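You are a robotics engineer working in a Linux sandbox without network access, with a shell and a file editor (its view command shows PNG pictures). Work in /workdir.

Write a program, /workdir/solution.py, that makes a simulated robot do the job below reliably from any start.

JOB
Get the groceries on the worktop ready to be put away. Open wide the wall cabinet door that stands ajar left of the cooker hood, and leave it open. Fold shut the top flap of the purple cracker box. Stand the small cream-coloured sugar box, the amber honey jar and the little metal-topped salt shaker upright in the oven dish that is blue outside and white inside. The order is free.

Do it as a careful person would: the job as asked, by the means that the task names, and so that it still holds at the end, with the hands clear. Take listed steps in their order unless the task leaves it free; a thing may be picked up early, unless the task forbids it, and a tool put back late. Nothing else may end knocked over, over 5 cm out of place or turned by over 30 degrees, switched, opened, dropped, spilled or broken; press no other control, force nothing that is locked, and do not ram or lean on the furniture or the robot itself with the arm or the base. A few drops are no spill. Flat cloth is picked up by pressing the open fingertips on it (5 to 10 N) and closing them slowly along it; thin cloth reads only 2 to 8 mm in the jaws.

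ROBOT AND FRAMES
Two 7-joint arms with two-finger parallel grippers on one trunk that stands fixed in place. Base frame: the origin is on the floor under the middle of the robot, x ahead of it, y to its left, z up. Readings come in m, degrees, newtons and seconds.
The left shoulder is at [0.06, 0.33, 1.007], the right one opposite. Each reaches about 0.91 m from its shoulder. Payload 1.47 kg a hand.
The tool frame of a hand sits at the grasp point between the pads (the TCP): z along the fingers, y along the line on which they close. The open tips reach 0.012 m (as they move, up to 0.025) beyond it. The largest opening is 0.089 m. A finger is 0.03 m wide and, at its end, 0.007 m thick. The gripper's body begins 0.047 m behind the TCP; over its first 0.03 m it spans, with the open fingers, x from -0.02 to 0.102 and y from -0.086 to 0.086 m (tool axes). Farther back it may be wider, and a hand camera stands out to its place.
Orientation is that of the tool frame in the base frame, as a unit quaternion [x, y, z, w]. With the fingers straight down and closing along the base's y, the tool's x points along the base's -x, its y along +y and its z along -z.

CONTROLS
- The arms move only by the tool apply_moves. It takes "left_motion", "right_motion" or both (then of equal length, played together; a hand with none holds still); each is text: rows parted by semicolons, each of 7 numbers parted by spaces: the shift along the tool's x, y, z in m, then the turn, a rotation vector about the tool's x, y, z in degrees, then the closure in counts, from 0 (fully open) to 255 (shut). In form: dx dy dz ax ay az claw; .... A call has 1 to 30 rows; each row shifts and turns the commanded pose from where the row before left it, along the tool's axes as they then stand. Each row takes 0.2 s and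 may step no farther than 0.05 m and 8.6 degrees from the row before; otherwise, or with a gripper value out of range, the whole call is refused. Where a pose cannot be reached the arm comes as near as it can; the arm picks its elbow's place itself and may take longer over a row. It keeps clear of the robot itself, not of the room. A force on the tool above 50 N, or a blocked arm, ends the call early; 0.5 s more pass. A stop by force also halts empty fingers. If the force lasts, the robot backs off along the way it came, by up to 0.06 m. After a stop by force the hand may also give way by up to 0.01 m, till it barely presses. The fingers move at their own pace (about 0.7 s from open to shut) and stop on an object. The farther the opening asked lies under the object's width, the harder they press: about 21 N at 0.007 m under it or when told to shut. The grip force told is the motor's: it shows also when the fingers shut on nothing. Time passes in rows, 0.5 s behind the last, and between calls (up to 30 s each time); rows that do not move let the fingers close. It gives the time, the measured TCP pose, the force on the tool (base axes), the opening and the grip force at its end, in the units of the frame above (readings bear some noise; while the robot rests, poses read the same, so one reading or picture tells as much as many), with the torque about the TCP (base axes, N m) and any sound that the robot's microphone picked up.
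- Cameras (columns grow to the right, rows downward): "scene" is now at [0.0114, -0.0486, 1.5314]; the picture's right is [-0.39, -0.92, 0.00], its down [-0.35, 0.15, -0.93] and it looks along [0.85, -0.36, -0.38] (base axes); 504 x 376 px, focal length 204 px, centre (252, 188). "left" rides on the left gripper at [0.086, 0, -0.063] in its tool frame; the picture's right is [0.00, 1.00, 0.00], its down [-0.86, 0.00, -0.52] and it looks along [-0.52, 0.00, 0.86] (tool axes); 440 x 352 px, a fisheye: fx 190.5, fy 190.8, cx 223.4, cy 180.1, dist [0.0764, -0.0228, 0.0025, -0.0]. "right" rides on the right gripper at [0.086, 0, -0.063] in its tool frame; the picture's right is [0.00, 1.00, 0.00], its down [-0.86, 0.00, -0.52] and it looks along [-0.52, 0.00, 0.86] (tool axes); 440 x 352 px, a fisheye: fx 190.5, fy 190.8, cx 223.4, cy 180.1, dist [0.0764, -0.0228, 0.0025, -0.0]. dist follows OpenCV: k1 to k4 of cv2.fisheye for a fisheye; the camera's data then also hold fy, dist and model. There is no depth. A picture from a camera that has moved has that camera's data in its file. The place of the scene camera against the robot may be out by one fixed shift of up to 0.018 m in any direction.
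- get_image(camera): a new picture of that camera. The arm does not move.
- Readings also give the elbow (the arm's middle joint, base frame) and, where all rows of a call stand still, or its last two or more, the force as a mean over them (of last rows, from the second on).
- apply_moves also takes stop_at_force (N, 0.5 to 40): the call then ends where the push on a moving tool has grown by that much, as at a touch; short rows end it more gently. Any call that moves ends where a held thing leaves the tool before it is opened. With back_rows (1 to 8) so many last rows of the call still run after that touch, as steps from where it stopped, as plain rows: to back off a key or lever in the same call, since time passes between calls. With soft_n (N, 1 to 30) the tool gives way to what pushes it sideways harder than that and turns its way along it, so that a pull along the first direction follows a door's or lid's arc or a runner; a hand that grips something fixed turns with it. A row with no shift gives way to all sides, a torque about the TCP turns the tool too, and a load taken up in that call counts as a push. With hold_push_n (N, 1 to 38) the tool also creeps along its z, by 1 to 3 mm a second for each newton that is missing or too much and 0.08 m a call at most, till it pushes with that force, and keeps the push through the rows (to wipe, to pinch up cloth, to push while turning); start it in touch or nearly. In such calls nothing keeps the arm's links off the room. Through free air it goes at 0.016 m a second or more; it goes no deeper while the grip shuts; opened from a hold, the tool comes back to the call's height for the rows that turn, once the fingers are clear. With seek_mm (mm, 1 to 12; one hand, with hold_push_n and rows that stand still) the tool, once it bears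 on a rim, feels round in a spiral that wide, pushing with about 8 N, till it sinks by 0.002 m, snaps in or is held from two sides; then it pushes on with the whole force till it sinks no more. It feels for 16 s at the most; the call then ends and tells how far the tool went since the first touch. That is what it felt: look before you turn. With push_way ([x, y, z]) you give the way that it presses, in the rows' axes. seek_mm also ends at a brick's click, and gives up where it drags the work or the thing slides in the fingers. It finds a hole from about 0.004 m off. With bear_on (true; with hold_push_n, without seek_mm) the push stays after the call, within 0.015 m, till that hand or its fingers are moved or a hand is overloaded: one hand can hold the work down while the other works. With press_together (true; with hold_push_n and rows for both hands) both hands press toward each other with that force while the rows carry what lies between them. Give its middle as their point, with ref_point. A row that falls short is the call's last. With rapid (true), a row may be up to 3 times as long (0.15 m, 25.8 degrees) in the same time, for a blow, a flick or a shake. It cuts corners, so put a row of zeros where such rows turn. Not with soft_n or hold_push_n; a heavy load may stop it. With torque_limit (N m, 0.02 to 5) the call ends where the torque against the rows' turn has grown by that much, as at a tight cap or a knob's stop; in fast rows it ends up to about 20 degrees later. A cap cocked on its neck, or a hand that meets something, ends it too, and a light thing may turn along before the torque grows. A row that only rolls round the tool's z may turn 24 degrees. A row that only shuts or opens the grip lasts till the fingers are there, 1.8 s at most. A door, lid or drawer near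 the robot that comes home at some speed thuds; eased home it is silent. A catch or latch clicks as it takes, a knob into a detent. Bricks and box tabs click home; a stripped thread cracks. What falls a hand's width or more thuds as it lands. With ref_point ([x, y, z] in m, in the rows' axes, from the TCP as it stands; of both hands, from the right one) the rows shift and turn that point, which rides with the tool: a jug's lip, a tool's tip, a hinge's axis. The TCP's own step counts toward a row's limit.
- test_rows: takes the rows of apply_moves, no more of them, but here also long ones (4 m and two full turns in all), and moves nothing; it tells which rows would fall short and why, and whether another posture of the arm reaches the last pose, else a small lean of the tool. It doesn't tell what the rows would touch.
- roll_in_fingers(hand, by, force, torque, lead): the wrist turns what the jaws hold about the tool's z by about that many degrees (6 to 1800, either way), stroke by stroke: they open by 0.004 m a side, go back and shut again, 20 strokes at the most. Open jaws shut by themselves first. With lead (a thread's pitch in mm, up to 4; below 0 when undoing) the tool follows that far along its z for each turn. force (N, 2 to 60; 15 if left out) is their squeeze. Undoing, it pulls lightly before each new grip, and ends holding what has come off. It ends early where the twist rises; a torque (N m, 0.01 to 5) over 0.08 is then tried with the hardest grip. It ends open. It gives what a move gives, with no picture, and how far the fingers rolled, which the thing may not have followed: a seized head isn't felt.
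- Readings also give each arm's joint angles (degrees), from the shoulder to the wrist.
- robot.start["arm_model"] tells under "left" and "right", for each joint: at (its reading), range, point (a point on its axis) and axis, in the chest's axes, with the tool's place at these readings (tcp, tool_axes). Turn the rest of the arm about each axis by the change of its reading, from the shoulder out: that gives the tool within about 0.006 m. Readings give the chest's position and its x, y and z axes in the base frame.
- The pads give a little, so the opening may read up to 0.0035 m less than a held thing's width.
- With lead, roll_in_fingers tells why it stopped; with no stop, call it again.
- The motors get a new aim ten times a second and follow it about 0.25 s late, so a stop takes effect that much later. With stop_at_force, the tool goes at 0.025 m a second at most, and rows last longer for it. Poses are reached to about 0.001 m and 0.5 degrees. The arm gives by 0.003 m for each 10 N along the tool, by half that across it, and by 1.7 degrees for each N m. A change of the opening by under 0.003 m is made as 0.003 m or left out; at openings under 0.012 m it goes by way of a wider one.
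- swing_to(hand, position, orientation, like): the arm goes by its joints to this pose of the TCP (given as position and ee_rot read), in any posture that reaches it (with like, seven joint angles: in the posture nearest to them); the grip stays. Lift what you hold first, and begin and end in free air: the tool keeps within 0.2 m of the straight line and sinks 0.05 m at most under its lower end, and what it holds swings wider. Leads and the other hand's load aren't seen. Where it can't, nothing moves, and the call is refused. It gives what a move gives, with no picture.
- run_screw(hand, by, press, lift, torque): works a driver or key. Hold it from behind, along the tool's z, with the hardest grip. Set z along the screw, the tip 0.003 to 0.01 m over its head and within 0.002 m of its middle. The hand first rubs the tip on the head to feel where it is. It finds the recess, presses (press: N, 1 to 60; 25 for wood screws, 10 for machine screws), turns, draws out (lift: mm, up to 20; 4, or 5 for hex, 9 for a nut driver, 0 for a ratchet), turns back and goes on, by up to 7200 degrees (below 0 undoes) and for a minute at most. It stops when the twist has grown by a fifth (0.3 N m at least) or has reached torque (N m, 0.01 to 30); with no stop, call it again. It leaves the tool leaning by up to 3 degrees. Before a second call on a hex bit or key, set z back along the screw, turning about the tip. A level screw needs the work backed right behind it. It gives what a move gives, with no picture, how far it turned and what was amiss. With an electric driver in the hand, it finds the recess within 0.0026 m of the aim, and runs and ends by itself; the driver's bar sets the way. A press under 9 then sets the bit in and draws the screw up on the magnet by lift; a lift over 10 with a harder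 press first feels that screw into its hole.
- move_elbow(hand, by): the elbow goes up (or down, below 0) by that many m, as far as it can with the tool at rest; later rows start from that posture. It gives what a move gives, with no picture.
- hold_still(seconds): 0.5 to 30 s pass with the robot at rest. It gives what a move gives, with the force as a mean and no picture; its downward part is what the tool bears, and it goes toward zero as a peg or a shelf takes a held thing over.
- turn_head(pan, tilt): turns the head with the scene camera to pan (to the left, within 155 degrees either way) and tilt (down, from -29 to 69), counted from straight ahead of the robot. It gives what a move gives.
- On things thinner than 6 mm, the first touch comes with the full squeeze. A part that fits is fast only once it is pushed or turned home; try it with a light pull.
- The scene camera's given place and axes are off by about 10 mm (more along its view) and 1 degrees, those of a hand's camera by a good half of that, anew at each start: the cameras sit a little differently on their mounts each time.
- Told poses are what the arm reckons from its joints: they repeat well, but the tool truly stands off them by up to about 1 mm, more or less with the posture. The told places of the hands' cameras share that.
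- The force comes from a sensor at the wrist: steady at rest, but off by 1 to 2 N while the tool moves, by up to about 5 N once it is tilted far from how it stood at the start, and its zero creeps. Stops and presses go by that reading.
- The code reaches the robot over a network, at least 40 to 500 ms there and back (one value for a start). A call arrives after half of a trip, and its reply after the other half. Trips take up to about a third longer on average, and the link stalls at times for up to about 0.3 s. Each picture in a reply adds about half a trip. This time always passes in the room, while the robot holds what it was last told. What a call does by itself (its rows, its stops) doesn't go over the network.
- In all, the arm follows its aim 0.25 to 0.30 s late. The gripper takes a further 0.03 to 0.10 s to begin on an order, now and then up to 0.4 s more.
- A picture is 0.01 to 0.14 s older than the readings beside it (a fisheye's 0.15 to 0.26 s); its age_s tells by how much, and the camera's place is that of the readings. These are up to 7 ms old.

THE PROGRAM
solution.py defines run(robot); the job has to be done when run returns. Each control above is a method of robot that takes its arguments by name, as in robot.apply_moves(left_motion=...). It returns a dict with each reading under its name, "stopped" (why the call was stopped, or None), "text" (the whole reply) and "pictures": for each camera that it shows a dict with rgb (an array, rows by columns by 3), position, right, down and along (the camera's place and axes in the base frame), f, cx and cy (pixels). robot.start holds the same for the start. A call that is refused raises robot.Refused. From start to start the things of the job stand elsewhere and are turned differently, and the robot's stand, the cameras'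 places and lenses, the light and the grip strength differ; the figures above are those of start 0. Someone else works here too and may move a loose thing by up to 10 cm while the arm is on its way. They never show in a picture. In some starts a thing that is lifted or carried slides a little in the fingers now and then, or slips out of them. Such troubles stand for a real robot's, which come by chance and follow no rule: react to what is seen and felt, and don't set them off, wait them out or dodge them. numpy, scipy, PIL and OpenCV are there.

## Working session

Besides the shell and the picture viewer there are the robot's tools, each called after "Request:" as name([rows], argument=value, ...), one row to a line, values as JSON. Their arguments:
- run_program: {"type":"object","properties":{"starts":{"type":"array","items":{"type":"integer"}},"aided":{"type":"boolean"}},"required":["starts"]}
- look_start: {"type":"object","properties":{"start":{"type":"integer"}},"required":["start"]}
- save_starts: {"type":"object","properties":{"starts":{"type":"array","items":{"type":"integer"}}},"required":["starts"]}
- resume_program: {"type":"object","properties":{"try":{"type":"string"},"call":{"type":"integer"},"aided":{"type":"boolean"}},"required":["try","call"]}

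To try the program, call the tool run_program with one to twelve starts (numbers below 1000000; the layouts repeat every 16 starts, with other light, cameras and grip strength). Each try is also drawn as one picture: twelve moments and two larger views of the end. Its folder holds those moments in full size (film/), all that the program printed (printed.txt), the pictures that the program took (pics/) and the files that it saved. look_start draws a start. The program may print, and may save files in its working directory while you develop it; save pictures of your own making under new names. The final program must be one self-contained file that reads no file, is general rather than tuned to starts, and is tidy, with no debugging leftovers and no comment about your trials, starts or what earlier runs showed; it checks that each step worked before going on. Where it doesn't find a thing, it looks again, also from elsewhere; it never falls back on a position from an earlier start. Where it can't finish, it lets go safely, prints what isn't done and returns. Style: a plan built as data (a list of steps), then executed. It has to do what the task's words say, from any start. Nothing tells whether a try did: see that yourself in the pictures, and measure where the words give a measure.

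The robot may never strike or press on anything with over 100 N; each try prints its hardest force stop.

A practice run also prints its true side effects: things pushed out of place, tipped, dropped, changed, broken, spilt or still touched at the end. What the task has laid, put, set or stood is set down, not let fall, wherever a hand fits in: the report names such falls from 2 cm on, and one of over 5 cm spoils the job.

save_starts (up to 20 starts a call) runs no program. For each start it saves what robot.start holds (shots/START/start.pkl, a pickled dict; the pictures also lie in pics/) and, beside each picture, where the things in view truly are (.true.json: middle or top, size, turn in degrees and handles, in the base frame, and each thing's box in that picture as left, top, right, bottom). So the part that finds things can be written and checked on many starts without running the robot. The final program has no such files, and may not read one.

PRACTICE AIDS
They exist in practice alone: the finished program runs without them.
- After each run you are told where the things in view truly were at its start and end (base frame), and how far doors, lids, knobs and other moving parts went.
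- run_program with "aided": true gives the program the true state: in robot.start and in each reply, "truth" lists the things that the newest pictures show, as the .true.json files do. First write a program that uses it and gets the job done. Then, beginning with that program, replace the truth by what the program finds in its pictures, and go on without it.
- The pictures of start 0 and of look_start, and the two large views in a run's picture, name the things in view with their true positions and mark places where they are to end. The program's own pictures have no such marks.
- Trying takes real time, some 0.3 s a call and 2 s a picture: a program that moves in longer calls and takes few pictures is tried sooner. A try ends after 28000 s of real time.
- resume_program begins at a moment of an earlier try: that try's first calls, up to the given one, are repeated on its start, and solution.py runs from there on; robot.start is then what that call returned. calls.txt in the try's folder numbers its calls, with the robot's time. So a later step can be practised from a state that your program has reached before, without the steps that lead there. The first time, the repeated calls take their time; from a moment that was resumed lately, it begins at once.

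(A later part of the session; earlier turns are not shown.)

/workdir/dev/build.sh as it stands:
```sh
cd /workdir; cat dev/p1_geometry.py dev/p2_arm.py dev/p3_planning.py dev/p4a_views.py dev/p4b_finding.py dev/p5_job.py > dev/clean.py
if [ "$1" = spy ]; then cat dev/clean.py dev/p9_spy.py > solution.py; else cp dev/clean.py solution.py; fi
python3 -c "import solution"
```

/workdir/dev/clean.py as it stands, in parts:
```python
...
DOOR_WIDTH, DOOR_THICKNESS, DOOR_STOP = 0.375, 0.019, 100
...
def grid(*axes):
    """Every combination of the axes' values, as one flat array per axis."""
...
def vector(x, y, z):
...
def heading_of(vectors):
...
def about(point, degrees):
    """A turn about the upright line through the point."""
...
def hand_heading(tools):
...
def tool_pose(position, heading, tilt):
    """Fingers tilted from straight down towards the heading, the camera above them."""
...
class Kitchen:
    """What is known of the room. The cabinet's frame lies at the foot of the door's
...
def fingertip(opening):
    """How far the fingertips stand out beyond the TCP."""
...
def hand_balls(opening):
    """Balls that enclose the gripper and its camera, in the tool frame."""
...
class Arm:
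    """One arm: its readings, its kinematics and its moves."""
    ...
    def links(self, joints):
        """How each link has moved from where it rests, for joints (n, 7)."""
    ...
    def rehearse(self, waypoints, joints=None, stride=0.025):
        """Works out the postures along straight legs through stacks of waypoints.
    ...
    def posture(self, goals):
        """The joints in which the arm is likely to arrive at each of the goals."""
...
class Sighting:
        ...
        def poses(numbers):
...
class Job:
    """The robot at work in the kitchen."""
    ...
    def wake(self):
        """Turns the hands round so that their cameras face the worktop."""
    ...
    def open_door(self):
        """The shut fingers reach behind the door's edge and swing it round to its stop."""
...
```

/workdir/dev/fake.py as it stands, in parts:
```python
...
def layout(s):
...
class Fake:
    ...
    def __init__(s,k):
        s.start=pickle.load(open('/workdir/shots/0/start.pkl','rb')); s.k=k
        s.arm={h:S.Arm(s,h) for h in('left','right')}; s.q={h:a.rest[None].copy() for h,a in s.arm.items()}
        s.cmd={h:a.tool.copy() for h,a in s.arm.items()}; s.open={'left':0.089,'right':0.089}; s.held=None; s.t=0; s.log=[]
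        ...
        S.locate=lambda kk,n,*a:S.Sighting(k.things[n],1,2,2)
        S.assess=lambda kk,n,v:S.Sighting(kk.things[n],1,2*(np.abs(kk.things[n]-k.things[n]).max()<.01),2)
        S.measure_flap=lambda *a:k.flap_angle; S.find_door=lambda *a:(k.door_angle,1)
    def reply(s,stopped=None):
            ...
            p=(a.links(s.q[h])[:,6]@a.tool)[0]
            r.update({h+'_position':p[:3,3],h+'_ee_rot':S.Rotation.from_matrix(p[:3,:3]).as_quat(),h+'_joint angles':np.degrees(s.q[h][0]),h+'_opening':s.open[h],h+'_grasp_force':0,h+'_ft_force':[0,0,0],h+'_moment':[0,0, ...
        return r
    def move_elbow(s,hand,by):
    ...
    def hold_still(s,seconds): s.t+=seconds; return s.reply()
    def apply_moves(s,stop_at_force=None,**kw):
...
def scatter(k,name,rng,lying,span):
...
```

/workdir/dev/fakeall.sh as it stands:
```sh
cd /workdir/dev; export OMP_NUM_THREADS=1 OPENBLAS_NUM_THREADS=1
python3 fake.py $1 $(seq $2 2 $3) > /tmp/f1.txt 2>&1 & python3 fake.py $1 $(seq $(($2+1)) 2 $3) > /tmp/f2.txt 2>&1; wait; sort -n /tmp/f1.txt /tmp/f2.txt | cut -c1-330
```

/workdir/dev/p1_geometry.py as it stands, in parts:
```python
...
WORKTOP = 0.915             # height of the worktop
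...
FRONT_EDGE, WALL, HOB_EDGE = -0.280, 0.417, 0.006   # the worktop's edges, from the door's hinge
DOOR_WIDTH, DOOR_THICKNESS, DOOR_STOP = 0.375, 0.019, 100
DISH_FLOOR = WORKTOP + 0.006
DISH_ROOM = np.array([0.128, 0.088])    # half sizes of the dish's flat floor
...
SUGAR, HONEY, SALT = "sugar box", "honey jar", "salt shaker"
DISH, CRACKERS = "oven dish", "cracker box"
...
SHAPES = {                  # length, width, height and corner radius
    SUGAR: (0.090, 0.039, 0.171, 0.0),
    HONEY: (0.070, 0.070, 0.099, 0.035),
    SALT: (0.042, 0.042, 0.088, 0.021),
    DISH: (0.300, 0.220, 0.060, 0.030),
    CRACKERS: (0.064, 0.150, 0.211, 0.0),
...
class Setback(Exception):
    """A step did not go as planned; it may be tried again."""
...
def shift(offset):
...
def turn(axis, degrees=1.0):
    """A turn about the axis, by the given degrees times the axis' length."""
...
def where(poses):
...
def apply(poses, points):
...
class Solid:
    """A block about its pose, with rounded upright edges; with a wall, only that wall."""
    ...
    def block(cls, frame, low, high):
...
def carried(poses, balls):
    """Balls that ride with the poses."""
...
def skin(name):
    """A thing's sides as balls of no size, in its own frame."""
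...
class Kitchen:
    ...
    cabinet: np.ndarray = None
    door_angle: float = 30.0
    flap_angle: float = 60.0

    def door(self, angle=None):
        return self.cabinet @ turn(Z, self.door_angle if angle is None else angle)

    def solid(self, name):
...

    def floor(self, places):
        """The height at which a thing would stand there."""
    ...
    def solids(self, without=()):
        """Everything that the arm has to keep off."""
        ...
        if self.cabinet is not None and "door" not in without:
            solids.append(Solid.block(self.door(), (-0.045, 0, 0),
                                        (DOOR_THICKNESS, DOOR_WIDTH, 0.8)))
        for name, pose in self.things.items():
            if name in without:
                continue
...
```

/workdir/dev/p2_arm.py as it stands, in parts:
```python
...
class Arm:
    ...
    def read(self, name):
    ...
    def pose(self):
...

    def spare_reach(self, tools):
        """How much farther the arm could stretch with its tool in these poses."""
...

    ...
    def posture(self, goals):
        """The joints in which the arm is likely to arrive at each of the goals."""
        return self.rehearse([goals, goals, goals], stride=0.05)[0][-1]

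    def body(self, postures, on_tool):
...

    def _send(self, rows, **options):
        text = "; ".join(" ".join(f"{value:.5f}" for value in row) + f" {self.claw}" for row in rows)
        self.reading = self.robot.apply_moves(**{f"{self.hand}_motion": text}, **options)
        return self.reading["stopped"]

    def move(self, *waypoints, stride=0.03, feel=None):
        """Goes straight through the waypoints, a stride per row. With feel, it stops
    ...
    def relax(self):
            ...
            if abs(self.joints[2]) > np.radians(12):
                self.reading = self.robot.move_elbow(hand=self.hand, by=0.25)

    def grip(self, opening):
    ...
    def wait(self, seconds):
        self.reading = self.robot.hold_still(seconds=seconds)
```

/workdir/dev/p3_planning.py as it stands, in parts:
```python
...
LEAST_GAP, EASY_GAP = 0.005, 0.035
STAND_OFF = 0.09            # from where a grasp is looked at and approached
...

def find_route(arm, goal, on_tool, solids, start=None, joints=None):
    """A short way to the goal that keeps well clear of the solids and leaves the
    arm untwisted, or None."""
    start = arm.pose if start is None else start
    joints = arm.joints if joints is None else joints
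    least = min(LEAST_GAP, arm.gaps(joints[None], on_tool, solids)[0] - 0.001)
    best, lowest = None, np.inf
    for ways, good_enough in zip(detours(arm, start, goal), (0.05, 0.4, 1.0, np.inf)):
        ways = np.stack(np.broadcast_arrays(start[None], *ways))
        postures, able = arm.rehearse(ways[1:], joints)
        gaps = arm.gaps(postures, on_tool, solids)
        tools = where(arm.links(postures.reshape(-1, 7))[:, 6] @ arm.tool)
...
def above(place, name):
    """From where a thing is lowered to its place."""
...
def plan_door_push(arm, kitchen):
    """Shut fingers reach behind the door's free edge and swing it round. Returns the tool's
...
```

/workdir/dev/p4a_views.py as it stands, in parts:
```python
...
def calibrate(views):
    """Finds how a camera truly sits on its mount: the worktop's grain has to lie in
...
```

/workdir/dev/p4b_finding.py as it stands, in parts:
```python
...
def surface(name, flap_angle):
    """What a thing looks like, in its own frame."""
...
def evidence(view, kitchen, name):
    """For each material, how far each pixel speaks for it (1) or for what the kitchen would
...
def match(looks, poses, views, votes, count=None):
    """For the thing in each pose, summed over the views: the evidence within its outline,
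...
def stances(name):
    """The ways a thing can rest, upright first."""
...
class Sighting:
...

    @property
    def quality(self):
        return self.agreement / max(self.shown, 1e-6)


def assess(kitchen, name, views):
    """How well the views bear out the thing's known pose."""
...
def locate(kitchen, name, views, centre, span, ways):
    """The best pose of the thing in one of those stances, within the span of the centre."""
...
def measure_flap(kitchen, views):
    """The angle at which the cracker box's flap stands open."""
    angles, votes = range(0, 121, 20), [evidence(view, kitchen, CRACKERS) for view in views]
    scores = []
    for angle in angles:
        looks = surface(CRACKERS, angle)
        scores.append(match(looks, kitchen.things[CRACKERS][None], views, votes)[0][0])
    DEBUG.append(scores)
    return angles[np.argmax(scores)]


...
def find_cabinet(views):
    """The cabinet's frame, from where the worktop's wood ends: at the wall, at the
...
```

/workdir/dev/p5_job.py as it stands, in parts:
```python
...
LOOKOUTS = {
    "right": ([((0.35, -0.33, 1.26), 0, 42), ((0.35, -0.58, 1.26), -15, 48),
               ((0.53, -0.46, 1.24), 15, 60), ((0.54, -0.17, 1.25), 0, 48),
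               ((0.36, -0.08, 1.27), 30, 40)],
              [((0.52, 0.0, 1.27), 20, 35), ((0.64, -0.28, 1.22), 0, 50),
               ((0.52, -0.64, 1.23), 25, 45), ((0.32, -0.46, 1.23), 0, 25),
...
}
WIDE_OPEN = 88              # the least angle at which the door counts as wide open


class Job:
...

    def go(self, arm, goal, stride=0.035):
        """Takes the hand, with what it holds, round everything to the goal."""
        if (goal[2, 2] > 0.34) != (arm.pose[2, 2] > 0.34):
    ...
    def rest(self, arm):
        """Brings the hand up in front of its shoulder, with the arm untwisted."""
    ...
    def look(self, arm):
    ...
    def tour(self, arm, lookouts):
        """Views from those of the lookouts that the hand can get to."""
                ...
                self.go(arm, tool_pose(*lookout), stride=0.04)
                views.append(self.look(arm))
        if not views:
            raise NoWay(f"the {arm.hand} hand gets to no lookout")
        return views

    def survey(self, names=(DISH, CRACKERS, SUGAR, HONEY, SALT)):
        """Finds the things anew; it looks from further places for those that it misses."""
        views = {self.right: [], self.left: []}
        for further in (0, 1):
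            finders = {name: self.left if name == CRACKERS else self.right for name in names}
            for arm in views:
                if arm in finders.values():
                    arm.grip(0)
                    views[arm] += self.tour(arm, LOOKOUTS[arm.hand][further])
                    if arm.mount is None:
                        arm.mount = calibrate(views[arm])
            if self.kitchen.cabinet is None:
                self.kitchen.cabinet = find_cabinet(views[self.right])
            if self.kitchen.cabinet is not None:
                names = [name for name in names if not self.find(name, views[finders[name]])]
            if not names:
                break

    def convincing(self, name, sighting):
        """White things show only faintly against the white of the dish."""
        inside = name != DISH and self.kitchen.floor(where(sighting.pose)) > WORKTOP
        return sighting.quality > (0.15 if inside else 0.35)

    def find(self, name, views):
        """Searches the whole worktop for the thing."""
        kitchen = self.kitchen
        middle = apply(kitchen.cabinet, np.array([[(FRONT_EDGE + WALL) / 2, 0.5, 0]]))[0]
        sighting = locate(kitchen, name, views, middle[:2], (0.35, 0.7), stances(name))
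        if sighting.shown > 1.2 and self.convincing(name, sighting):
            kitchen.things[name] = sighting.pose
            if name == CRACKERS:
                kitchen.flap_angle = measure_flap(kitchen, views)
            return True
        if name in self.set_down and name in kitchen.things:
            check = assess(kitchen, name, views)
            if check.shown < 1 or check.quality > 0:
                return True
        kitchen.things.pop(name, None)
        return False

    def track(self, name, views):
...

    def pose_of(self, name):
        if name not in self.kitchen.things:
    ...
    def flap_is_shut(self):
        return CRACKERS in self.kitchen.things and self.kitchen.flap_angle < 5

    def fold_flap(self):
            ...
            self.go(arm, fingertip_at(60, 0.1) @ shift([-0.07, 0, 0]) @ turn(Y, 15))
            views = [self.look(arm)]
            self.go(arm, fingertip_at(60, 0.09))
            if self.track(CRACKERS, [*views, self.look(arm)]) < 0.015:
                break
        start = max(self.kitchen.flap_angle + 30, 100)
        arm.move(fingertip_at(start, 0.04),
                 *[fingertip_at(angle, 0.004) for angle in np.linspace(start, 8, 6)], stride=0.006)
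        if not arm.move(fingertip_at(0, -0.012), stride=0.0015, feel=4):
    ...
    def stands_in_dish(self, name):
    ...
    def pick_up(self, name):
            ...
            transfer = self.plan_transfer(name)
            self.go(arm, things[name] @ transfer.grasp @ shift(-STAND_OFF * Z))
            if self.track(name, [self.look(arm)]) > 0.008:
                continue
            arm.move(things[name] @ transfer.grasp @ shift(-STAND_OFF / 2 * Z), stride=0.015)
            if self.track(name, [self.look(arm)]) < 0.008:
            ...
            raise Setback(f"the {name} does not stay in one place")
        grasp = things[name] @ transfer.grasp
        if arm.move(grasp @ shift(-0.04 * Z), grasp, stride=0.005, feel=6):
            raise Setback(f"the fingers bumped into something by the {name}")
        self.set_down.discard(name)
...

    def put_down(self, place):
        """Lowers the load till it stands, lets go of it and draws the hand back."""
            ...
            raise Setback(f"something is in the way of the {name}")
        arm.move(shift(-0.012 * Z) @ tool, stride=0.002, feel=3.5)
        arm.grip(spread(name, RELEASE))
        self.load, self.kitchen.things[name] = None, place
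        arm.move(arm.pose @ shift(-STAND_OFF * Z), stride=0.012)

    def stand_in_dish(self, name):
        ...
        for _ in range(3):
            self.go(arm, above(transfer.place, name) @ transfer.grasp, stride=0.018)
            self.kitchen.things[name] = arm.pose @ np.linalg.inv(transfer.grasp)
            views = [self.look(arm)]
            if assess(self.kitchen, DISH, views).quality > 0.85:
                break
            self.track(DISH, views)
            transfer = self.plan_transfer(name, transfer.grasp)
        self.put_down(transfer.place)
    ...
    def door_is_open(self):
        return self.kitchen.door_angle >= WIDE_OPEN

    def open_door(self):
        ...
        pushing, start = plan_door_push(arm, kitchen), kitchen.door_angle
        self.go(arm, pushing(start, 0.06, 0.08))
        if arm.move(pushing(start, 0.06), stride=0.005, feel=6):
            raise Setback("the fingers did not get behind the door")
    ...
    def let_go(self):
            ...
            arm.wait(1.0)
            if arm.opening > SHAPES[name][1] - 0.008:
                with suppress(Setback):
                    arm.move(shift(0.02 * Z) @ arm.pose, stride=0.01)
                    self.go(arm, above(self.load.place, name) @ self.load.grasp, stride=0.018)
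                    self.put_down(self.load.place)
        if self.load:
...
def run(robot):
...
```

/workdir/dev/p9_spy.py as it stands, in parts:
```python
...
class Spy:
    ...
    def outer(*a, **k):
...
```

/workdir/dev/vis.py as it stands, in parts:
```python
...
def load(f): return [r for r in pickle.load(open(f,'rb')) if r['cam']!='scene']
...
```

```bash
cd /workdir/dev; export OMP_NUM_THREADS=1 OPENBLAS_NUM_THREADS=1; python3 - <<'E'
def sub(p,*pairs):
    s=open(p).read()
    for a,b in pairs:
        assert s.count(a)==1,(p,a,s.count(a))
        s=s.replace(a,b)
    open(p,'w').write(s)
open('ed.py','w').write('''def sub(p,*pairs):
    s=open(p).read()
    for a,b in pairs:
        assert s.count(a)==1,(p,a,s.count(a))
        s=s.replace(a,b)
    open(p,'w').write(s)
''')
sub('p1_geometry.py',
('''    door_angle: float = 30.0
    flap_angle: float = 60.0

    def door(self, angle=None):
        return self.cabinet @ turn(Z, self.door_angle if angle is None else angle)
''','''    door_angle: float = None
    flap_angle: float = 60.0

    def door(self, angle):
        return self.cabinet @ turn(Z, angle)
'''),
('''            solids.append(Solid.block(self.door(), (-0.045, 0, 0),
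                                        (DOOR_THICKNESS, DOOR_WIDTH, 0.8)))
''','''            solids += [Solid.block(self.door(angle), (-0.045, 0, 0), (DOOR_THICKNESS, DOOR_WIDTH, 0.8))
                       for angle in (AJAR if self.door_angle is None else [self.door_angle])]
'''),
('''DISH_FLOOR = WORKTOP''','''AJAR = (12, 24, 36)         # the door is taken to fill these angles till it is measured
DISH_FLOOR = WORKTOP'''))
sub('p2_arm.py',
('''    def _send(self, rows, **options):
        text = "; ".join(" ".join(f"{value:.5f}" for value in row) + f" {self.claw}" for row in rows)
        self.reading = self.robot.apply_moves(**{f"{self.hand}_motion": text}, **options)
        return self.reading["stopped"]
''','''    def _call(self, control, **arguments):
        try:
            self.reading = control(**arguments)
        except self.robot.Refused as refusal:
            raise Setback(f"a call was refused ({refusal})") from refusal
        return self.reading["stopped"]

    def _send(self, rows, **options):
        text = "; ".join(" ".join(f"{value:.5f}" for value in row) + f" {self.claw}" for row in rows)
        return self._call(self.robot.apply_moves, **{f"{self.hand}_motion": text}, **options)
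'''),
('''self.reading = self.robot.move_elbow(hand=self.hand, by=0.25)''','''self._call(self.robot.move_elbow, hand=self.hand, by=0.25)'''),
('''self.reading = self.robot.hold_still(seconds=seconds)''','''self._call(self.robot.hold_still, seconds=seconds)'''),
('''    def spare_reach(self, tools):''','''    @property
    def holding(self):
        """Whether the fingers press on something."""
        return self.opening > 0.02 and self.read("grasp_force") > 4

    def spare_reach(self, tools):'''))
sub('p4b_finding.py',
('''    angles, votes = range(0, 121, 20), [evidence(view, kitchen, CRACKERS) for view in views]
    scores = []
    for angle in angles:
        looks = surface(CRACKERS, angle)
        scores.append(match(looks, kitchen.things[CRACKERS][None], views, votes)[0][0])
    DEBUG.append(scores)
    return angles[np.argmax(scores)]
''','''    pose, votes = kitchen.things[CRACKERS], [evidence(view, kitchen, CRACKERS) for view in views]
    return max(range(0, 121, 30),
               key=lambda angle: match(surface(CRACKERS, angle), pose[None], views, votes)[0][0])
'''))
s=open('p5_job.py').read()
a=s.index('    def survey(self'); b=s.index('    def pose_of(self')
s=s[:a]+'''    def survey(self, names=(DISH, CRACKERS, SUGAR, HONEY, SALT)):
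        """Finds the things anew; it looks from further places for those that it misses."""
        views = {self.right: [], self.left: []}
        finders = {name: self.left if name == CRACKERS else self.right for name in names}
        for further in (0, 1):
            for arm in views:
                if any(finders[name] is arm for name in names):
                    arm.grip(0)
                    views[arm] += self.tour(arm, LOOKOUTS[arm.hand][further])
                    if arm.mount is None:
                        arm.mount = calibrate(views[arm])
                    if self.kitchen.cabinet is None:
                        self.kitchen.cabinet = find_cabinet(views[arm])
            if self.kitchen.cabinet is not None:
                names = [name for name in names if not self.find(name, views[finders[name]])]

    def find(self, name, views):
        """Searches the whole worktop for the thing, unless it stands where it was set down."""
        kitchen = self.kitchen
        if self.stands_in_dish(name):
            known = assess(kitchen, name, views)
            if known.shown < 1 or known.quality > FAINT:
                return True
        middle = apply(kitchen.cabinet, np.array([[(FRONT_EDGE + WALL) / 2, 0.5, 0]]))[0]
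        sighting = locate(kitchen, name, views, middle[:2], (0.35, 0.7), stances(name))
        if sighting.shown < 1.4 or not self.convincing(name, sighting):
            kitchen.things.pop(name, None)
            return False
        kitchen.things[name] = sighting.pose
        if name == CRACKERS:
            kitchen.flap_angle = measure_flap(kitchen, views)
        return True

    def convincing(self, name, sighting):
        inside = name != DISH and self.kitchen.floor(where(sighting.pose)) > WORKTOP
        return sighting.shown > 0.2 and sighting.quality > (FAINT if inside else CLEAR)

    def nearby(self, name, views):
        """The best sighting of the thing near its known pose, and how far that is from it."""
        known = self.pose_of(name)
        sighting = locate(self.kitchen, name, views, where(known)[:2], 0.12, [shift(-where(known)) @ known])
        return sighting, np.abs(carried(sighting.pose, skin(name)) - carried(known, skin(name))).max()

    def track(self, name, views):
        """Finds the thing again near where it was, and tells how far it has moved."""
        sighting, distance = self.nearby(name, views)
        if not self.convincing(name, sighting):
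            raise Setback(f"the {name} is no longer where it was")
        self.kitchen.things[name] = sighting.pose
        return distance

    def has_moved(self, name, views):
        """Whether the views clearly show the thing beside its known place."""
        known = assess(self.kitchen, name, views)
        if known.shown < 0.15:
            return False
        sighting, distance = self.nearby(name, views)
        return (sighting.shown > 0.15 and sighting.quality > CLEAR + 0.1 and distance > 0.012
                and known.score < 0.8 * sighting.score)

'''+s[b:]
open('p5_job.py','w').write(s)
sub('p5_job.py',
('''WIDE_OPEN = 88              # the least angle at which the door counts as wide open
''','''CLEAR, FAINT = 0.45, 0.12   # the least quality of a sighting on the worktop and in the white dish
WIDE_OPEN = 88              # the least angle at which the door counts as wide open
'''),
('''and self.kitchen.flap_angle < 5''','''and self.kitchen.flap_angle == 0'''),
('''            if self.track(name, [self.look(arm)]) > 0.008:
                continue
''','''            views = [self.look(arm)]
            if self.track(name, views) > 0.008:
                continue
            for other in things:
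                if other != name and not self.stands_in_dish(other) and self.has_moved(other, views):
                    raise Setback(f"the {other} has been moved")
'''),
('''        arm.move(shift(-0.012 * Z) @ tool, stride=0.002, feel=3.5)
        arm.grip''','''        arm.move(shift(-0.012 * Z) @ tool, stride=0.002, feel=3.5)
        if not arm.holding:
            raise Setback(f"the {name} has slipped from the fingers")
        arm.grip'''),
('''            if assess(self.kitchen, DISH, views).quality > 0.85:
                break
            self.track(DISH, views)
''','''            if not self.has_moved(DISH, views):
                break
            if self.set_down:
                raise Setback(f"the {DISH} has been moved")
            self.track(DISH, views)
'''),
('''        self.look(arm)
        self.survey([DISH, SUGAR, HONEY, SALT])
''','''        views = [self.look(arm)]
        self.rest(arm)
        if assess(self.kitchen, name, [*views, self.look(arm)]).quality < 2 * FAINT:
            self.survey([DISH, SUGAR, HONEY, SALT])
'''),
('''        return self.kitchen.door_angle >= WIDE_OPEN''','''        return (self.kitchen.door_angle or 0) >= WIDE_OPEN'''),
('''            if arm.opening > SHAPES[name][1] - 0.008:
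                with suppress(Setback):
                    arm.move(shift(0.02''','''            if arm.holding:
                with suppress(Setback):
                    arm.move(shift(0.02'''),
('''            if arm.opening > SHAPES[name][1] - 0.008:
''','''            if arm.holding:
'''))
sub('fake.py',("h+'_grasp_force':0","h+'_grasp_force':20*bool(s.held)"),("S.Sighting(kk.things[n],1,2*(np.abs(kk.things[n]-k.things[n]).max()<.01),2)","S.Sighting(kk.things[n],*np.array([1,2])*(np.abs(kk.things[n]-k.things[n]).max()<.01),2)"))
E
sh build.sh; sh fakeall.sh lying 0 31
```

```text
0 salt shaker top->-174 at [ 0.78 -0.36] 312s/11s hon t35 h5, sug t20 h44 | there is no way to bring the salt shaker into the dish. NOT DONE: stand the salt shaker in the oven dish
1 salt shaker top->162 at [ 0.79 -0.42] 242s/11s sal t35 h162, hon t35 h-9, sug t30 h23 | 
2 salt shaker top->-147 at [ 0.79 -0.2 ] 249s/10s sal t35 h-147, hon t35 h17, sug t30 h17 | 
3 salt shaker top->30 at [ 0.55 -0.32] 240s/14s sal t25 h30, hon t35 h1, sug t30 h35 | 
4 salt shaker top->-151 at [ 0.73 -0.24] 523s/73s sug t30 h-33, sal t35 h-151, hon t45 h144 |    FAKE: falls short [-169.   49.  172.  140.  -18.   25.   13.] [ 0.47 -0.33  1.28] [ 0.94 -0.   -0.33] the right arm fell short of its goal.    FAKE: falls short [-169.   46.  172.  135.  -15.   33.   11.] [ 0.47 -0.33  1.27] [ 0.9   
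5 salt shaker top->-77 at [ 0.62 -0.36] 241s/9s sal t35 h-77, hon t35 h5, sug t40 h-97 | 
6 salt shaker top->-45 at [ 0.75 -0.34] 307s/9s sug t30 h63, hon t35 h20 | there is no way to bring the salt shaker into the dish. NOT DONE: stand the salt shaker in the oven dish
7 salt shaker top->-99 at [ 0.98 -0.4 ] 337s/10s hon t35 h17, sug t30 h-22 | there is no way to bring the salt shaker into the dish. the door is out of reach. NOT DONE: stand the salt shaker in the oven dish
8 salt shaker top->104 at [ 0.82 -0.34] 310s/9s hon t35 h10, sug t30 h1 | there is no way to bring the salt shaker into the dish. NOT DONE: stand the salt shaker in the oven dish
9 salt shaker top->100 at [ 0.49 -0.46] 247s/9s hon t45 h15, sal t35 h100, sug t20 h-91 | 
10 salt shaker top->-126 at [ 0.68 -0.3 ] 261s/13s sug t30 h5, sal t35 h-126, hon t45 h-52 | 
11 salt shaker top->-170 at [ 0.8  -0.31] 257s/11s hon t55 h-9, sug t50 h-56, sal t35 h-170 | 
12 salt shaker top->-115 at [ 0.71 -0.4 ] 248s/10s sal t35 h-115, hon t35 h-3, sug t40 h-48 | 
13 salt shaker top->-86 at [ 0.56 -0.34] 241s/9s sal t35 h-86, hon t35 h59, sug t30 h13 | 
14 salt shaker top->130 at [ 0.74 -0.42] 246s/11s sal t35 h130, hon t35 h-27, sug t40 h-22 | 
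15 salt shaker top->-164 at [ 0.76 -0.58] 245s/12s sal t35 h-164, hon t35 h45, sug t40 h-7 | 
16 honey jar top->-55 at [ 0.53 -0.24] 245s/9s hon t35 h-55, sal t35 h-32, sug t20 h44 | 
17 honey jar top->-47 at [ 0.6  -0.43] 307s/9s sug t30 h23, sal t20 h-14 | there is no way to bring the honey jar into the dish. NOT DONE: stand the honey jar in the oven dish
18 honey jar top->28 at [ 0.54 -0.24] 243s/9s hon t25 h28, sal t35 h16, sug t30 h17 | 
19 honey jar top->-23 at [ 0.48 -0.41] 247s/9s sal t20 h-46, sug t30 h35, hon t35 h-23 | 
20 honey jar top->-83 at [ 0.58 -0.28] 241s/8s sal t35 h-32, sug t30 h-33, hon t35 h-83 | 
21 honey jar top->-148 at [ 0.57 -0.39] 252s/10s sal t35 h-21, sug t30 h-97, hon t35 h-148 | 
22 honey jar top->55 at [ 0.44 -0.29] 247s/8s sal t20 h-22, sug t30 h63, hon t35 h55 | 
23 honey jar top->-139 at [ 0.68 -0.22] 313s/10s sug t50 h-22, sal t45 h1, hon t35 h-139 | the door is out of reach. NOT DONE: open the cabinet door wide
24 honey jar top->2 at [ 0.61 -0.35] 310s/10s sal t45 h1, sug t30 h1 | there is no way to bring the honey jar into the dish. NOT DONE: stand the honey jar in the oven dish
25 honey jar top->-48 at [ 0.52 -0.31] 253s/10s sal t45 h37, hon t35 h-48, sug t30 h-91 | 
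26 honey jar top->-119 at [ 0.4  -0.25] 248s/8s sal t20 h-34, sug t30 h5, hon t35 h-119 | 
27 honey jar top->-64 at [ 0.53 -0.14] 297s/12s hon t35 h-64, sal t35 h-71, sug t40 h-56 | the door is out of reach.
28 honey jar top->162 at [ 0.57 -0.34] 250s/9s hon t35 h162, sal t35 h-9, sug t40 h-48 | 
29 honey jar top->-85 at [ 0.58 -0.25] 246s/9s hon t35 h-85, sal t35 h-3, sug t40 h13 | 
30 honey jar top->33 at [ 0.41 -0.42] 243s/9s hon t35 h33, sal t35 h-61, sug t40 h-22 | 
31 honey jar top->123 at [ 0.48 -0.3 ] 242s/9s hon t35 h123, sal t35 h-10, sug t40 h-7 | 
```

```bash
cd /workdir/dev; export OMP_NUM_THREADS=1 OPENBLAS_NUM_THREADS=1; cat > /tmp/d1.py <<'E'
import sys; sys.path.insert(0,'/workdir/dev')
import fake, clean as S, numpy as np
np.set_printoptions(precision=3,suppress=True,linewidth=200)
inner=S.plan_door_push
def p(arm,k):
    print('joints',np.degrees(arm.joints).round(),'cab',k.cabinet[:2,3],k.door_angle,arm.pose[:3,3])
    return inner(arm,k)
S.plan_door_push=p
for st in (7,23,27):
    k=fake.layout(st%16); rng=np.random.default_rng(st)
    n=[S.SALT,S.HONEY][st//16%2]; fake.scatter(k,n,rng,True,.12)
    S.run(fake.Fake(k))
print([fake.layout(s).cabinet[:2,3].round(2).tolist() for s in range(16)])
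E
python3 /tmp/d1.py | grep -v Done
```

```text
Setback in trying to stand the salt shaker in the oven dish: there is no way to bring the salt shaker into the dish.
joints [-23. -28.   4. 159.  -2. -73.   4.] cab [ 0.763 -0.656] 29.0 [ 0.433 -0.436  1.32 ]
Setback in trying to open the cabinet door wide: the door is out of reach.
Setback in trying to stand the salt shaker in the oven dish: there is no way to bring the salt shaker into the dish.
joints [-70. -38.  36. 158.  -9. -75.  34.] cab [ 0.763 -0.656] 29.0 [ 0.433 -0.436  1.32 ]
Setback in trying to stand the salt shaker in the oven dish: there is no way to bring the salt shaker into the dish.
NOT DONE: stand the salt shaker in the oven dish
joints [-21. -28.   3. 159.  -2. -73.   3.] cab [ 0.763 -0.656] 29.0 [ 0.433 -0.436  1.32 ]
Setback in trying to open the cabinet door wide: the door is out of reach.
joints [-23. -28.   5. 159.  -2. -73.   4.] cab [ 0.763 -0.656] 29.0 [ 0.433 -0.436  1.32 ]
Setback in trying to open the cabinet door wide: the door is out of reach.
joints [-23. -28.   5. 159.  -2. -73.   4.] cab [ 0.763 -0.656] 29.0 [ 0.433 -0.436  1.32 ]
Setback in trying to open the cabinet door wide: the door is out of reach.
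NOT DONE: open the cabinet door wide
joints [ 11. -56. -18. 171.   6. -62. -24.] cab [ 0.663 -0.656] 29.0 [ 0.35  -0.436  1.32 ]
Setback in trying to open the cabinet door wide: the door is out of reach.
joints [-34. -50.  -1. 170. -18. -65.  17.] cab [ 0.663 -0.656] 29.0 [ 0.35  -0.436  1.32 ]
[[0.66, -0.76], [0.66, -0.81], [0.61, -0.71], [0.61, -0.76], [0.66, -0.76], [0.61, -0.81], [0.61, -0.71], [0.76, -0.66], [0.71, -0.71], [0.66, -0.76], [0.61, -0.76], [0.66, -0.66], [0.71, -0.81], [0.71, -0.71], [0.56, -0.86], [0.66, -0.76]]
```

```bash
cd /workdir/dev; export OMP_NUM_THREADS=1 OPENBLAS_NUM_THREADS=1; cat > /tmp/d2.py <<'E'
import sys; sys.path.insert(0,'/workdir/dev')
import fake, numpy as np
from clean import *
np.set_printoptions(precision=3,suppress=True,linewidth=200)
def probe(st,q):
    k=fake.layout(st); f=fake.Fake(k); f.q['right']=np.radians([q]); arm=f.arm['right']; arm.reading=f.reply(); kitchen=k
    def pushing(lag, lean, tilt):
        def pose(angle, behind=0.028, back=0.0):
            slant = lean + lag * (angle - kitchen.door_angle)
            depth = behind - 0.04 * np.sin(np.radians(np.minimum(slant, 0)))
            tips = tool_pose(vector(depth, DOOR_WIDTH - 0.04, 0.035), -90 - slant, tilt)
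            return kitchen.door(angle) @ tips @ shift(-(fingertip(0) + back) * Z)
        return pose
    choices = grid((0.0, 0.3, 0.6, 0.8, 1.0), (-20, -10, 0), (88, 96, 104))
    pose, start = pushing(*choices), kitchen.door_angle
    before = pose(start, 0.06, 0.08)
    arc = [pose(angle) for angle in np.linspace(start, DOOR_STOP + 6, 8)]
    postures, able = arm.rehearse([before, pose(start, 0.06), *arc, pose(90, 0.05, 0.06)], arm.posture(before))
    gaps = arm.gaps(postures, hand_balls(0), kitchen.solids(without=["door"])).min(axis=0)
    spare = np.min([arm.spare_reach(tools) for tools in arc], axis=0)
    slack=np.minimum(postures-arm.limits[0],arm.limits[1]-postures)
    print(st,q,'able',able.sum(),'gapok',(gaps>.005).sum(),'spare',(spare>.005).sum())
    for i in range(0,45,4): print('  ',[c[i] for c in choices],able[i],'%.3f %.3f'%(gaps[i],spare[i]),np.degrees(slack[:,i].min(0)).round(),np.degrees(postures[0,i]).round(),np.degrees(postures[-1,i]).round())
    return arm
arm=probe(7,[-23,-28,4,159,-2,-73,4]); probe(11,[11,-56,-18,171,6,-62,-24]); print(np.degrees(arm.limits).round())
E
python3 /tmp/d2.py | sed 's/np.float64//g; s/np.int64//g'
```

```text
7 [-23, -28, 4, 159, -2, -73, 4] able 0 gapok 45 spare 42
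   [(0.0), (-20), (88)] False 0.123 -0.040 [-29.  79. -42.  21. -88.   1. -71.] [-154.  -31.  180.   18.  112.  -78. -131.] [ -83.   31.   14.   22.  262.  -94. -231.]
   [(0.0), (-10), (96)] False 0.101 0.018 [ 20.  56.  -8.  15.  51.   4. -38.] [-147.  -42.  152.   12.  124.  -75. -130.] [ -85.   56.  179.   47.   96.  -84. -189.]
   [(0.0), (0), (104)] False 0.113 0.066 [ 70.  43. 138.   7.  62.  10. -47.] [  45.   52.  -22.    4.   86.  -82. -122.] [  97.  -73.    0.   87.   80.  -78. -166.]
   [(0.3), (-10), (88)] False 0.119 0.042 [ 16.  65. -10.   0.  46.  10. -30.] [-135.  -26.  152.   42.  121.  -69. -122.] [ -78.   21.  158.   -3.   93.  -85. -202.]
   [(0.3), (0), (96)] False 0.139 0.042 [ 20.  71.  21. -34.  31. -10. -36.] [  28.   35.   37.   35.   43. -105. -122.] [-155.   43.  154.   84.  144.  -38. -171.]
   [(0.6), (-20), (104)] False 0.061 0.112 [106.  69.  78. -47.  17.  15. -47.] [  27.   37.   38.   25.   54.  -79. -120.] [ -10.   25.   58.  -50.  134.  -80. -222.]
   [(0.6), (0), (88)] False 0.130 0.016 [-84.  76. -97. -21.  41.   9. -17.] [-144.  -40.  157.   20.  121.  -79. -127.] [-178.  -21.  217.  -24.  107.  -82. -190.]
   [(0.8), (-20), (96)] False 0.084 0.091 [21. 77. -4. 22. 52. 21.  8.] [-137.  -32.  148.   27.  123.  -66. -126.] [-154.   41.  165.   94.  112.  -44. -138.]
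   [(0.8), (-10), (104)] False 0.091 0.091 [131.  73. 134.  25.  79.   3.  57.] [  25.   30.   20.   45.   65.  -92. -108.] [  36.  -43.  -15.  113.   74.  -58. -104.]
   [(1.0), (-20), (88)] False 0.123 0.065 [-59.  82. -87. -20.  63.  12. -12.] [-154.  -31.  180.   18.  112.  -78. -131.] [-164.  -21.  218.  -23.   88.  -79. -186.]
   [(1.0), (-10), (96)] False 0.101 0.068 [20. 74.  6. 15. 51. 18. 42.] [-147.  -42.  152.   12.  124.  -75. -130.] [-143.   26.  164.   92.   84.  -70. -112.]
   [(1.0), (0), (104)] False 0.113 0.066 [126.  66. 125.   7.  74.  10.  50.] [  45.   52.  -22.    4.   86.  -82. -122.] [ 45. -22. -24. 100.  69. -80. -98.]
11 [11, -56, -18, 171, 6, -62, -24] able 0 gapok 45 spare 42
   [(0.0), (-20), (88)] False 0.051 -0.030 [ 34.  55. -23.  25.  46. -13. -30.] [-130.  -27.  144.   22.  129.  -78. -139.] [ -86.   46.  198.   24.   88. -106. -199.]
   [(0.0), (-10), (96)] False 0.066 0.027 [ 34.  59. -23.   7.  63.  -3. -43.] [-137.  -35.  159.   14.  105.  -86. -130.] [ -89.   54.  196.   46.   88.  -97. -187.]
   [(0.0), (0), (104)] False 0.067 0.084 [ 80.  47. 141. -30.  68. -11. -53.] [  33.   37.   34.   29.   42. -103. -125.] [  71.  -16.   13.  -33.  102.  -88. -228.]
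   [(0.3), (-10), (88)] False 0.096 0.069 [ 15.  68. -18.   2.  46.   0. -33.] [-145.  -37.  181.    4.   98.  -93. -138.] [-103.   22.  173.   -1.  100.  -94. -203.]
   [(0.3), (0), (96)] False 0.088 0.102 [ 12.  67.  19. -41.  18. -14. -42.] [  34.   25.   15.   45.   67. -109. -117.] [-163.   51.  156.   82.  157.  -47. -185.]
   [(0.6), (-20), (104)] False 0.047 0.161 [ 82.  46. -10.  60.  97.  -2.  -9.] [ -13.   19.   79.   71.   54.  -97. -107.] [ -93.   70.  185.  102.   73.  -90. -151.]
   [(0.6), (0), (88)] False 0.079 0.073 [-89.  78. -97. -25.  32.   3. -25.] [-138.  -38.  143.   15.  127.  -87. -135.] [-191.  -15.  214.  -28.  121.  -92. -197.]
   [(0.8), (-20), (96)] False 0.047 0.148 [-72.  76. -92. -40.  30.   3. -37.] [-103.  -24.  116.   44.  121.  -71. -122.] [-195.  -19.  220.  -42.  132.  -92. -209.]
   [(0.8), (-10), (104)] False 0.056 0.153 [152.  62. 117.  29.  67.  -6.  34.] [  17.   31.   58.   44.   40. -101. -120.] [  -2.  -54.   -2.  113.  108.  -36. -123.]
   [(1.0), (-20), (88)] False 0.051 0.119 [28. 79. -4. 25. 46. 15. 17.] [-130.  -27.  144.   22.  129.  -78. -139.] [-147.   38.  173.   81.  105.  -74. -141.]
   [(1.0), (-10), (96)] False 0.066 0.127 [34. 75.  3. 17. 70.  9. 44.] [-137.  -35.  159.   14.  105.  -86. -130.] [-136.   41.  172.   99.   81.  -83. -121.]
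   [(1.0), (0), (104)] False 0.067 0.130 [121.  75. 139.  26.  85. -11.  50.] [  33.   37.   34.   29.   42. -103. -125.] [  48.  -38.  -14.  110.   66.  -90. -108.]
[[-175. -116. -175.   -3. -175.  -95. -175.]
 [ 175.  118.  175.  181.  175.  178.  175.]]
```

```bash
cd /workdir/dev; export OMP_NUM_THREADS=1 OPENBLAS_NUM_THREADS=1; python3 - <<'E'
from ed import sub
sub('p2_arm.py',
('''        """The joints in which the arm is likely to arrive at each of the goals."""
        return self.rehearse([goals, goals, goals], stride=0.05)[0][-1]
''','''        """Untwisted joints for each goal: the arm reaches straight out, then turns its hand."""
        bearings = heading_of(where(goals) - self.shoulder)
        joints = np.radians([0, 10, 0, 100, 0, 30, 0] + np.outer(bearings * self.axes[0, 2], np.eye(7)[0]))
        squared = about(where(goals), bearings - hand_heading(goals)) @ goals
        return self.rehearse([squared, goals, goals], joints, stride=0.05)[0][-1]
'''))
sub('p3_planning.py',
('''def find_route(arm, goal, on_tool, solids, start=None, joints=None):
    """A short way to the goal that keeps well clear of the solids and leaves the
    arm untwisted, or None."""
    start = arm.pose if start is None else start
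    joints = arm.joints if joints is None else joints
    least = min(LEAST_GAP, arm.gaps(joints[None], on_tool, solids)[0] - 0.001)
''','''def find_route(arm, goal, onward, on_tool, solids):
    """A short way to the goal that keeps well clear of the solids and leaves the arm
    untwisted and able to go on through the onward poses, or None."""
    start = arm.pose
    least = min(LEAST_GAP, arm.gaps(arm.joints[None], on_tool, solids)[0] - 0.001)
'''),
('''        postures, able = arm.rehearse(ways[1:], joints)
''','''        postures, able = arm.rehearse(ways[1:])
        able &= arm.rehearse([ways[-1], *onward], postures[-1])[1]
'''),
('''    choices = grid((0.0, 0.3, 0.6, 0.8, 1.0), (-20, -10, 0), (88, 96, 104))''',
 '''    choices = grid((0.0, 0.3, 0.6, 0.8, 1.0), (-30, -20, -10, 0), (88, 96, 104))'''),
('''0.04 * np.sin(np.radians(np.minimum(slant, 0)))''','''0.04 * np.tan(np.radians(np.minimum(slant, 0)))'''))
sub('p5_job.py',
('''    def go(self, arm, goal, stride=0.035):
        """Takes the hand, with what it holds, round everything to the goal."""''',
'''    def go(self, arm, goal, onward=(), stride=0.035):
        """Takes the hand, with what it holds, round everything to the goal, in a
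        posture from which it can go on through the onward poses."""'''),
('find_route(arm, goal, on_tool,','find_route(arm, goal, onward, on_tool,'),
('''            self.go(arm, things[name] @ transfer.grasp @ shift(-STAND_OFF * Z))
''','''            grasp = things[name] @ transfer.grasp
            self.go(arm, grasp @ shift(-STAND_OFF * Z), [grasp, shift(0.03 * Z) @ grasp])
'''),
('''            self.go(arm, above(transfer.place, name) @ transfer.grasp, stride=0.018)
''','''            self.carry(transfer.place)
'''),
('''                    self.go(arm, above(self.load.place, name) @ self.load.grasp, stride=0.018)
''','''                    self.carry(self.load.place)
'''),
('''    def put_down(self, place):''','''    def carry(self, place):
        """Brings the load to just above the place."""
        tool = place @ self.load.grasp
        self.go(self.right, above(place, self.load.name) @ self.load.grasp,
                [tool, tool @ shift(-STAND_OFF * Z)], stride=0.018)

    def put_down(self, place):'''),
('''        self.go(arm, pushing(start, 0.06, 0.08))
''','''        self.go(arm, pushing(start, 0.06, 0.08), [pushing(angle) for angle in np.linspace(start, DOOR_STOP, 8)])
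'''))
E
cat > /tmp/d3.py <<'E'
import sys; sys.path.insert(0,'/workdir/dev')
import fake, numpy as np
from clean import *
np.set_printoptions(precision=3,suppress=True,linewidth=200)
for st in range(16):
    k=fake.layout(st); f=fake.Fake(k); arm=f.arm['right']
    out=''
    for a in (22,29,36,60,80):
        k.door_angle=a
        try: p=plan_door_push(arm,k); out+=' | %s'%[float(c.cell_contents) for c in p.__closure__[1:]]+('%s'%np.degrees(arm.posture(p(a,.06,.08)[None])[0]).round() if a==29 else '')
        except NoWay: out+=' | none'
    print(st,out)
print(arm.axes[0], f.arm['left'].axes[0])
E
sh build.sh; python3 /tmp/d3.py
```

```text
0  | [0.6, -10.0, 96.0] | [1.0, 0.0, 104.0][-98. -78.  43. 106.  19.  31.  31.] | [1.0, 0.0, 96.0] | [0.3, 0.0, 104.0] | [0.8, 0.0, 104.0]
1  | [1.0, -10.0, 96.0] | [1.0, 0.0, 104.0][-100.  -75.   44.  110.   21.   24.   28.] | [1.0, 0.0, 88.0] | [0.6, 0.0, 104.0] | [1.0, 0.0, 104.0]
2  | [0.6, -10.0, 88.0] | [0.8, 0.0, 104.0][-88. -80.  39. 109.   9.  36.  35.] | [1.0, 0.0, 96.0] | [1.0, 0.0, 88.0] | [1.0, 0.0, 104.0]
3  | [0.8, -10.0, 88.0] | [1.0, 0.0, 104.0][-89. -78.  39. 114.  11.  29.  32.] | [1.0, 0.0, 88.0] | [1.0, 0.0, 96.0] | [1.0, 0.0, 104.0]
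4  | [0.6, -10.0, 96.0] | [1.0, 0.0, 104.0][-98. -78.  43. 106.  19.  31.  31.] | [1.0, 0.0, 96.0] | [0.3, 0.0, 104.0] | [0.8, 0.0, 104.0]
5  | [1.0, -10.0, 88.0] | [1.0, 0.0, 96.0][-81. -63.  39. 108.  -6.  34.  38.] | [1.0, 0.0, 88.0] | [0.6, 0.0, 104.0] | [1.0, 0.0, 104.0]
6  | [0.6, -10.0, 88.0] | [0.8, 0.0, 104.0][-88. -80.  39. 109.   9.  36.  35.] | [1.0, 0.0, 96.0] | [1.0, 0.0, 88.0] | [1.0, 0.0, 104.0]
7  | [0.3, -20.0, 96.0] | [1.0, 0.0, 104.0][-120.  -82.   37.   72.   36.   55.   34.] | [0.6, 0.0, 104.0] | [1.0, 0.0, 88.0] | [0.0, 0.0, 104.0]
8  | [0.3, -10.0, 96.0] | [0.8, 0.0, 104.0][-108.  -81.   42.   92.   26.   41.   32.] | [0.8, 0.0, 104.0] | [1.0, 0.0, 88.0] | [0.3, 0.0, 104.0]
9  | [0.6, -10.0, 96.0] | [1.0, 0.0, 104.0][-98. -78.  43. 106.  19.  31.  31.] | [1.0, 0.0, 96.0] | [0.3, 0.0, 104.0] | [0.8, 0.0, 104.0]
10  | [0.8, -10.0, 88.0] | [1.0, 0.0, 104.0][-89. -78.  39. 114.  11.  29.  32.] | [1.0, 0.0, 88.0] | [1.0, 0.0, 96.0] | [1.0, 0.0, 104.0]
11  | [0.3, -10.0, 96.0] | [0.6, 0.0, 104.0][-97. -81.  41.  95.  15.  46.  36.] | [0.6, 0.0, 104.0] | [1.0, 0.0, 88.0] | [1.0, 0.0, 104.0]
12  | [1.0, -10.0, 96.0] | [1.0, 0.0, 104.0][-111.  -77.   46.  100.   32.   28.   25.] | [1.0, 0.0, 96.0] | [0.6, 0.0, 104.0] | [1.0, 0.0, 104.0]
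13  | [0.3, -10.0, 96.0] | [0.8, 0.0, 104.0][-108.  -81.   42.   92.   26.   41.   32.] | [0.8, 0.0, 104.0] | [1.0, 0.0, 88.0] | [0.3, 0.0, 104.0]
14  | [1.0, -10.0, 88.0] | [1.0, 0.0, 88.0][-69. -54.  30. 105. -14.  41.  35.] | [0.6, 0.0, 104.0] | [0.8, 0.0, 104.0] | [1.0, 0.0, 104.0]
15  | [0.6, -10.0, 96.0] | [1.0, 0.0, 104.0][-98. -78.  43. 106.  19.  31.  31.] | [1.0, 0.0, 96.0] | [0.3, 0.0, 104.0] | [0.8, 0.0, 104.0]
[0. 0. 1.] [ 0.  0. -1.]
```

```bash
cd /workdir/dev; export OMP_NUM_THREADS=1 OPENBLAS_NUM_THREADS=1; sed -n 1,3p ../runs/010_start6/calls.txt; tail -22 ../runs/010_start6/calls.txt | head -3; cat > /tmp/d4.py <<'E'
import sys; sys.path.insert(0,'/workdir/dev')
import fake, numpy as np
import clean as S
np.set_printoptions(precision=2,suppress=True,linewidth=200)
for st in (0,2,5,7,11,12,14):
    k=fake.layout(st); f=fake.Fake(k); job=S.Job(f); job.kitchen=S.Kitchen(dict(k.things),k.cabinet,29,0); job.wake(); job.rest(job.right)
    inner=S.Arm.move; log=[]
    def mv(arm,*w,**kw):
        r=inner(arm,*w,**kw); log.append((kw.get('feel'),np.degrees(arm.joints).round().astype(int),S.apply(arm.links(arm.joints[None])[0,2],arm.points[3:4])[0])); return r
    S.Arm.move=mv
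    try: job.open_door()
    except S.Setback as e: print(e)
    S.Arm.move=inner
    print(st,*['%s %s'%(q,e) for fl,q,e in log if fl in (6,4)],log[-1][1])
E
python3 /tmp/d4.py
```

```text
1 4.4 s apply_moves
2 9.1 s apply_moves
3 11.0 s apply_moves
499 1073.9 s get_image
500 1076.5 s apply_moves
501 1077.8 s hold_still
0 [-87 -49  50  99 -39  29  69] [ 0.09 -0.13  1.22] [-87 -17  12 105 -45 -19  51] [ 0.07 -0.3   1.3 ] [-15 -37 -35 160 -37 -69  12]
2 [-87 -65  44 106 -12  28  49] [ 0.08 -0.08  1.17] [-12 -40 -38 117 -25  -8   1] [-0.1  -0.33  1.26] [-30 -41 -14 165 -29 -70  17]
5 [-70 -40  39 101 -45  34  63] [ 0.04 -0.17  1.26] [-18 -20 -44  99 -32  -1  19] [-0.01 -0.35  1.3 ] [-29 -21 -32 150 -44 -79  26]
7 [-119  -66   55   69   10   44   46] [ 0.22 -0.13  1.15] [-103  -32   42  112    3  -11   18] [ 0.12 -0.22  1.28] [-23 -28   5 159  -2 -73   4]
11 [-82 -51  56  91 -39  44  68] [ 0.08 -0.12  1.21] [ 12 -53 -45 114 -51   1  15] [-0.14 -0.41  1.21] [-30 -50  -2 171 -16 -65  15]
12 [-113  -59   55   93    2   20   45] [ 0.19 -0.13  1.18] [-110   -6   47   97   -4  -17    8] [ 0.09 -0.35  1.3 ] [-24 -17 -31 147 -38 -79  23]
14 [-53 -36  25 101 -44  41  53] [-0.   -0.21  1.27] [  5 -23 -63  87 -21  15   0] [-0.03 -0.39  1.29] [-26 -11 -42 140 -47 -84  32]
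```

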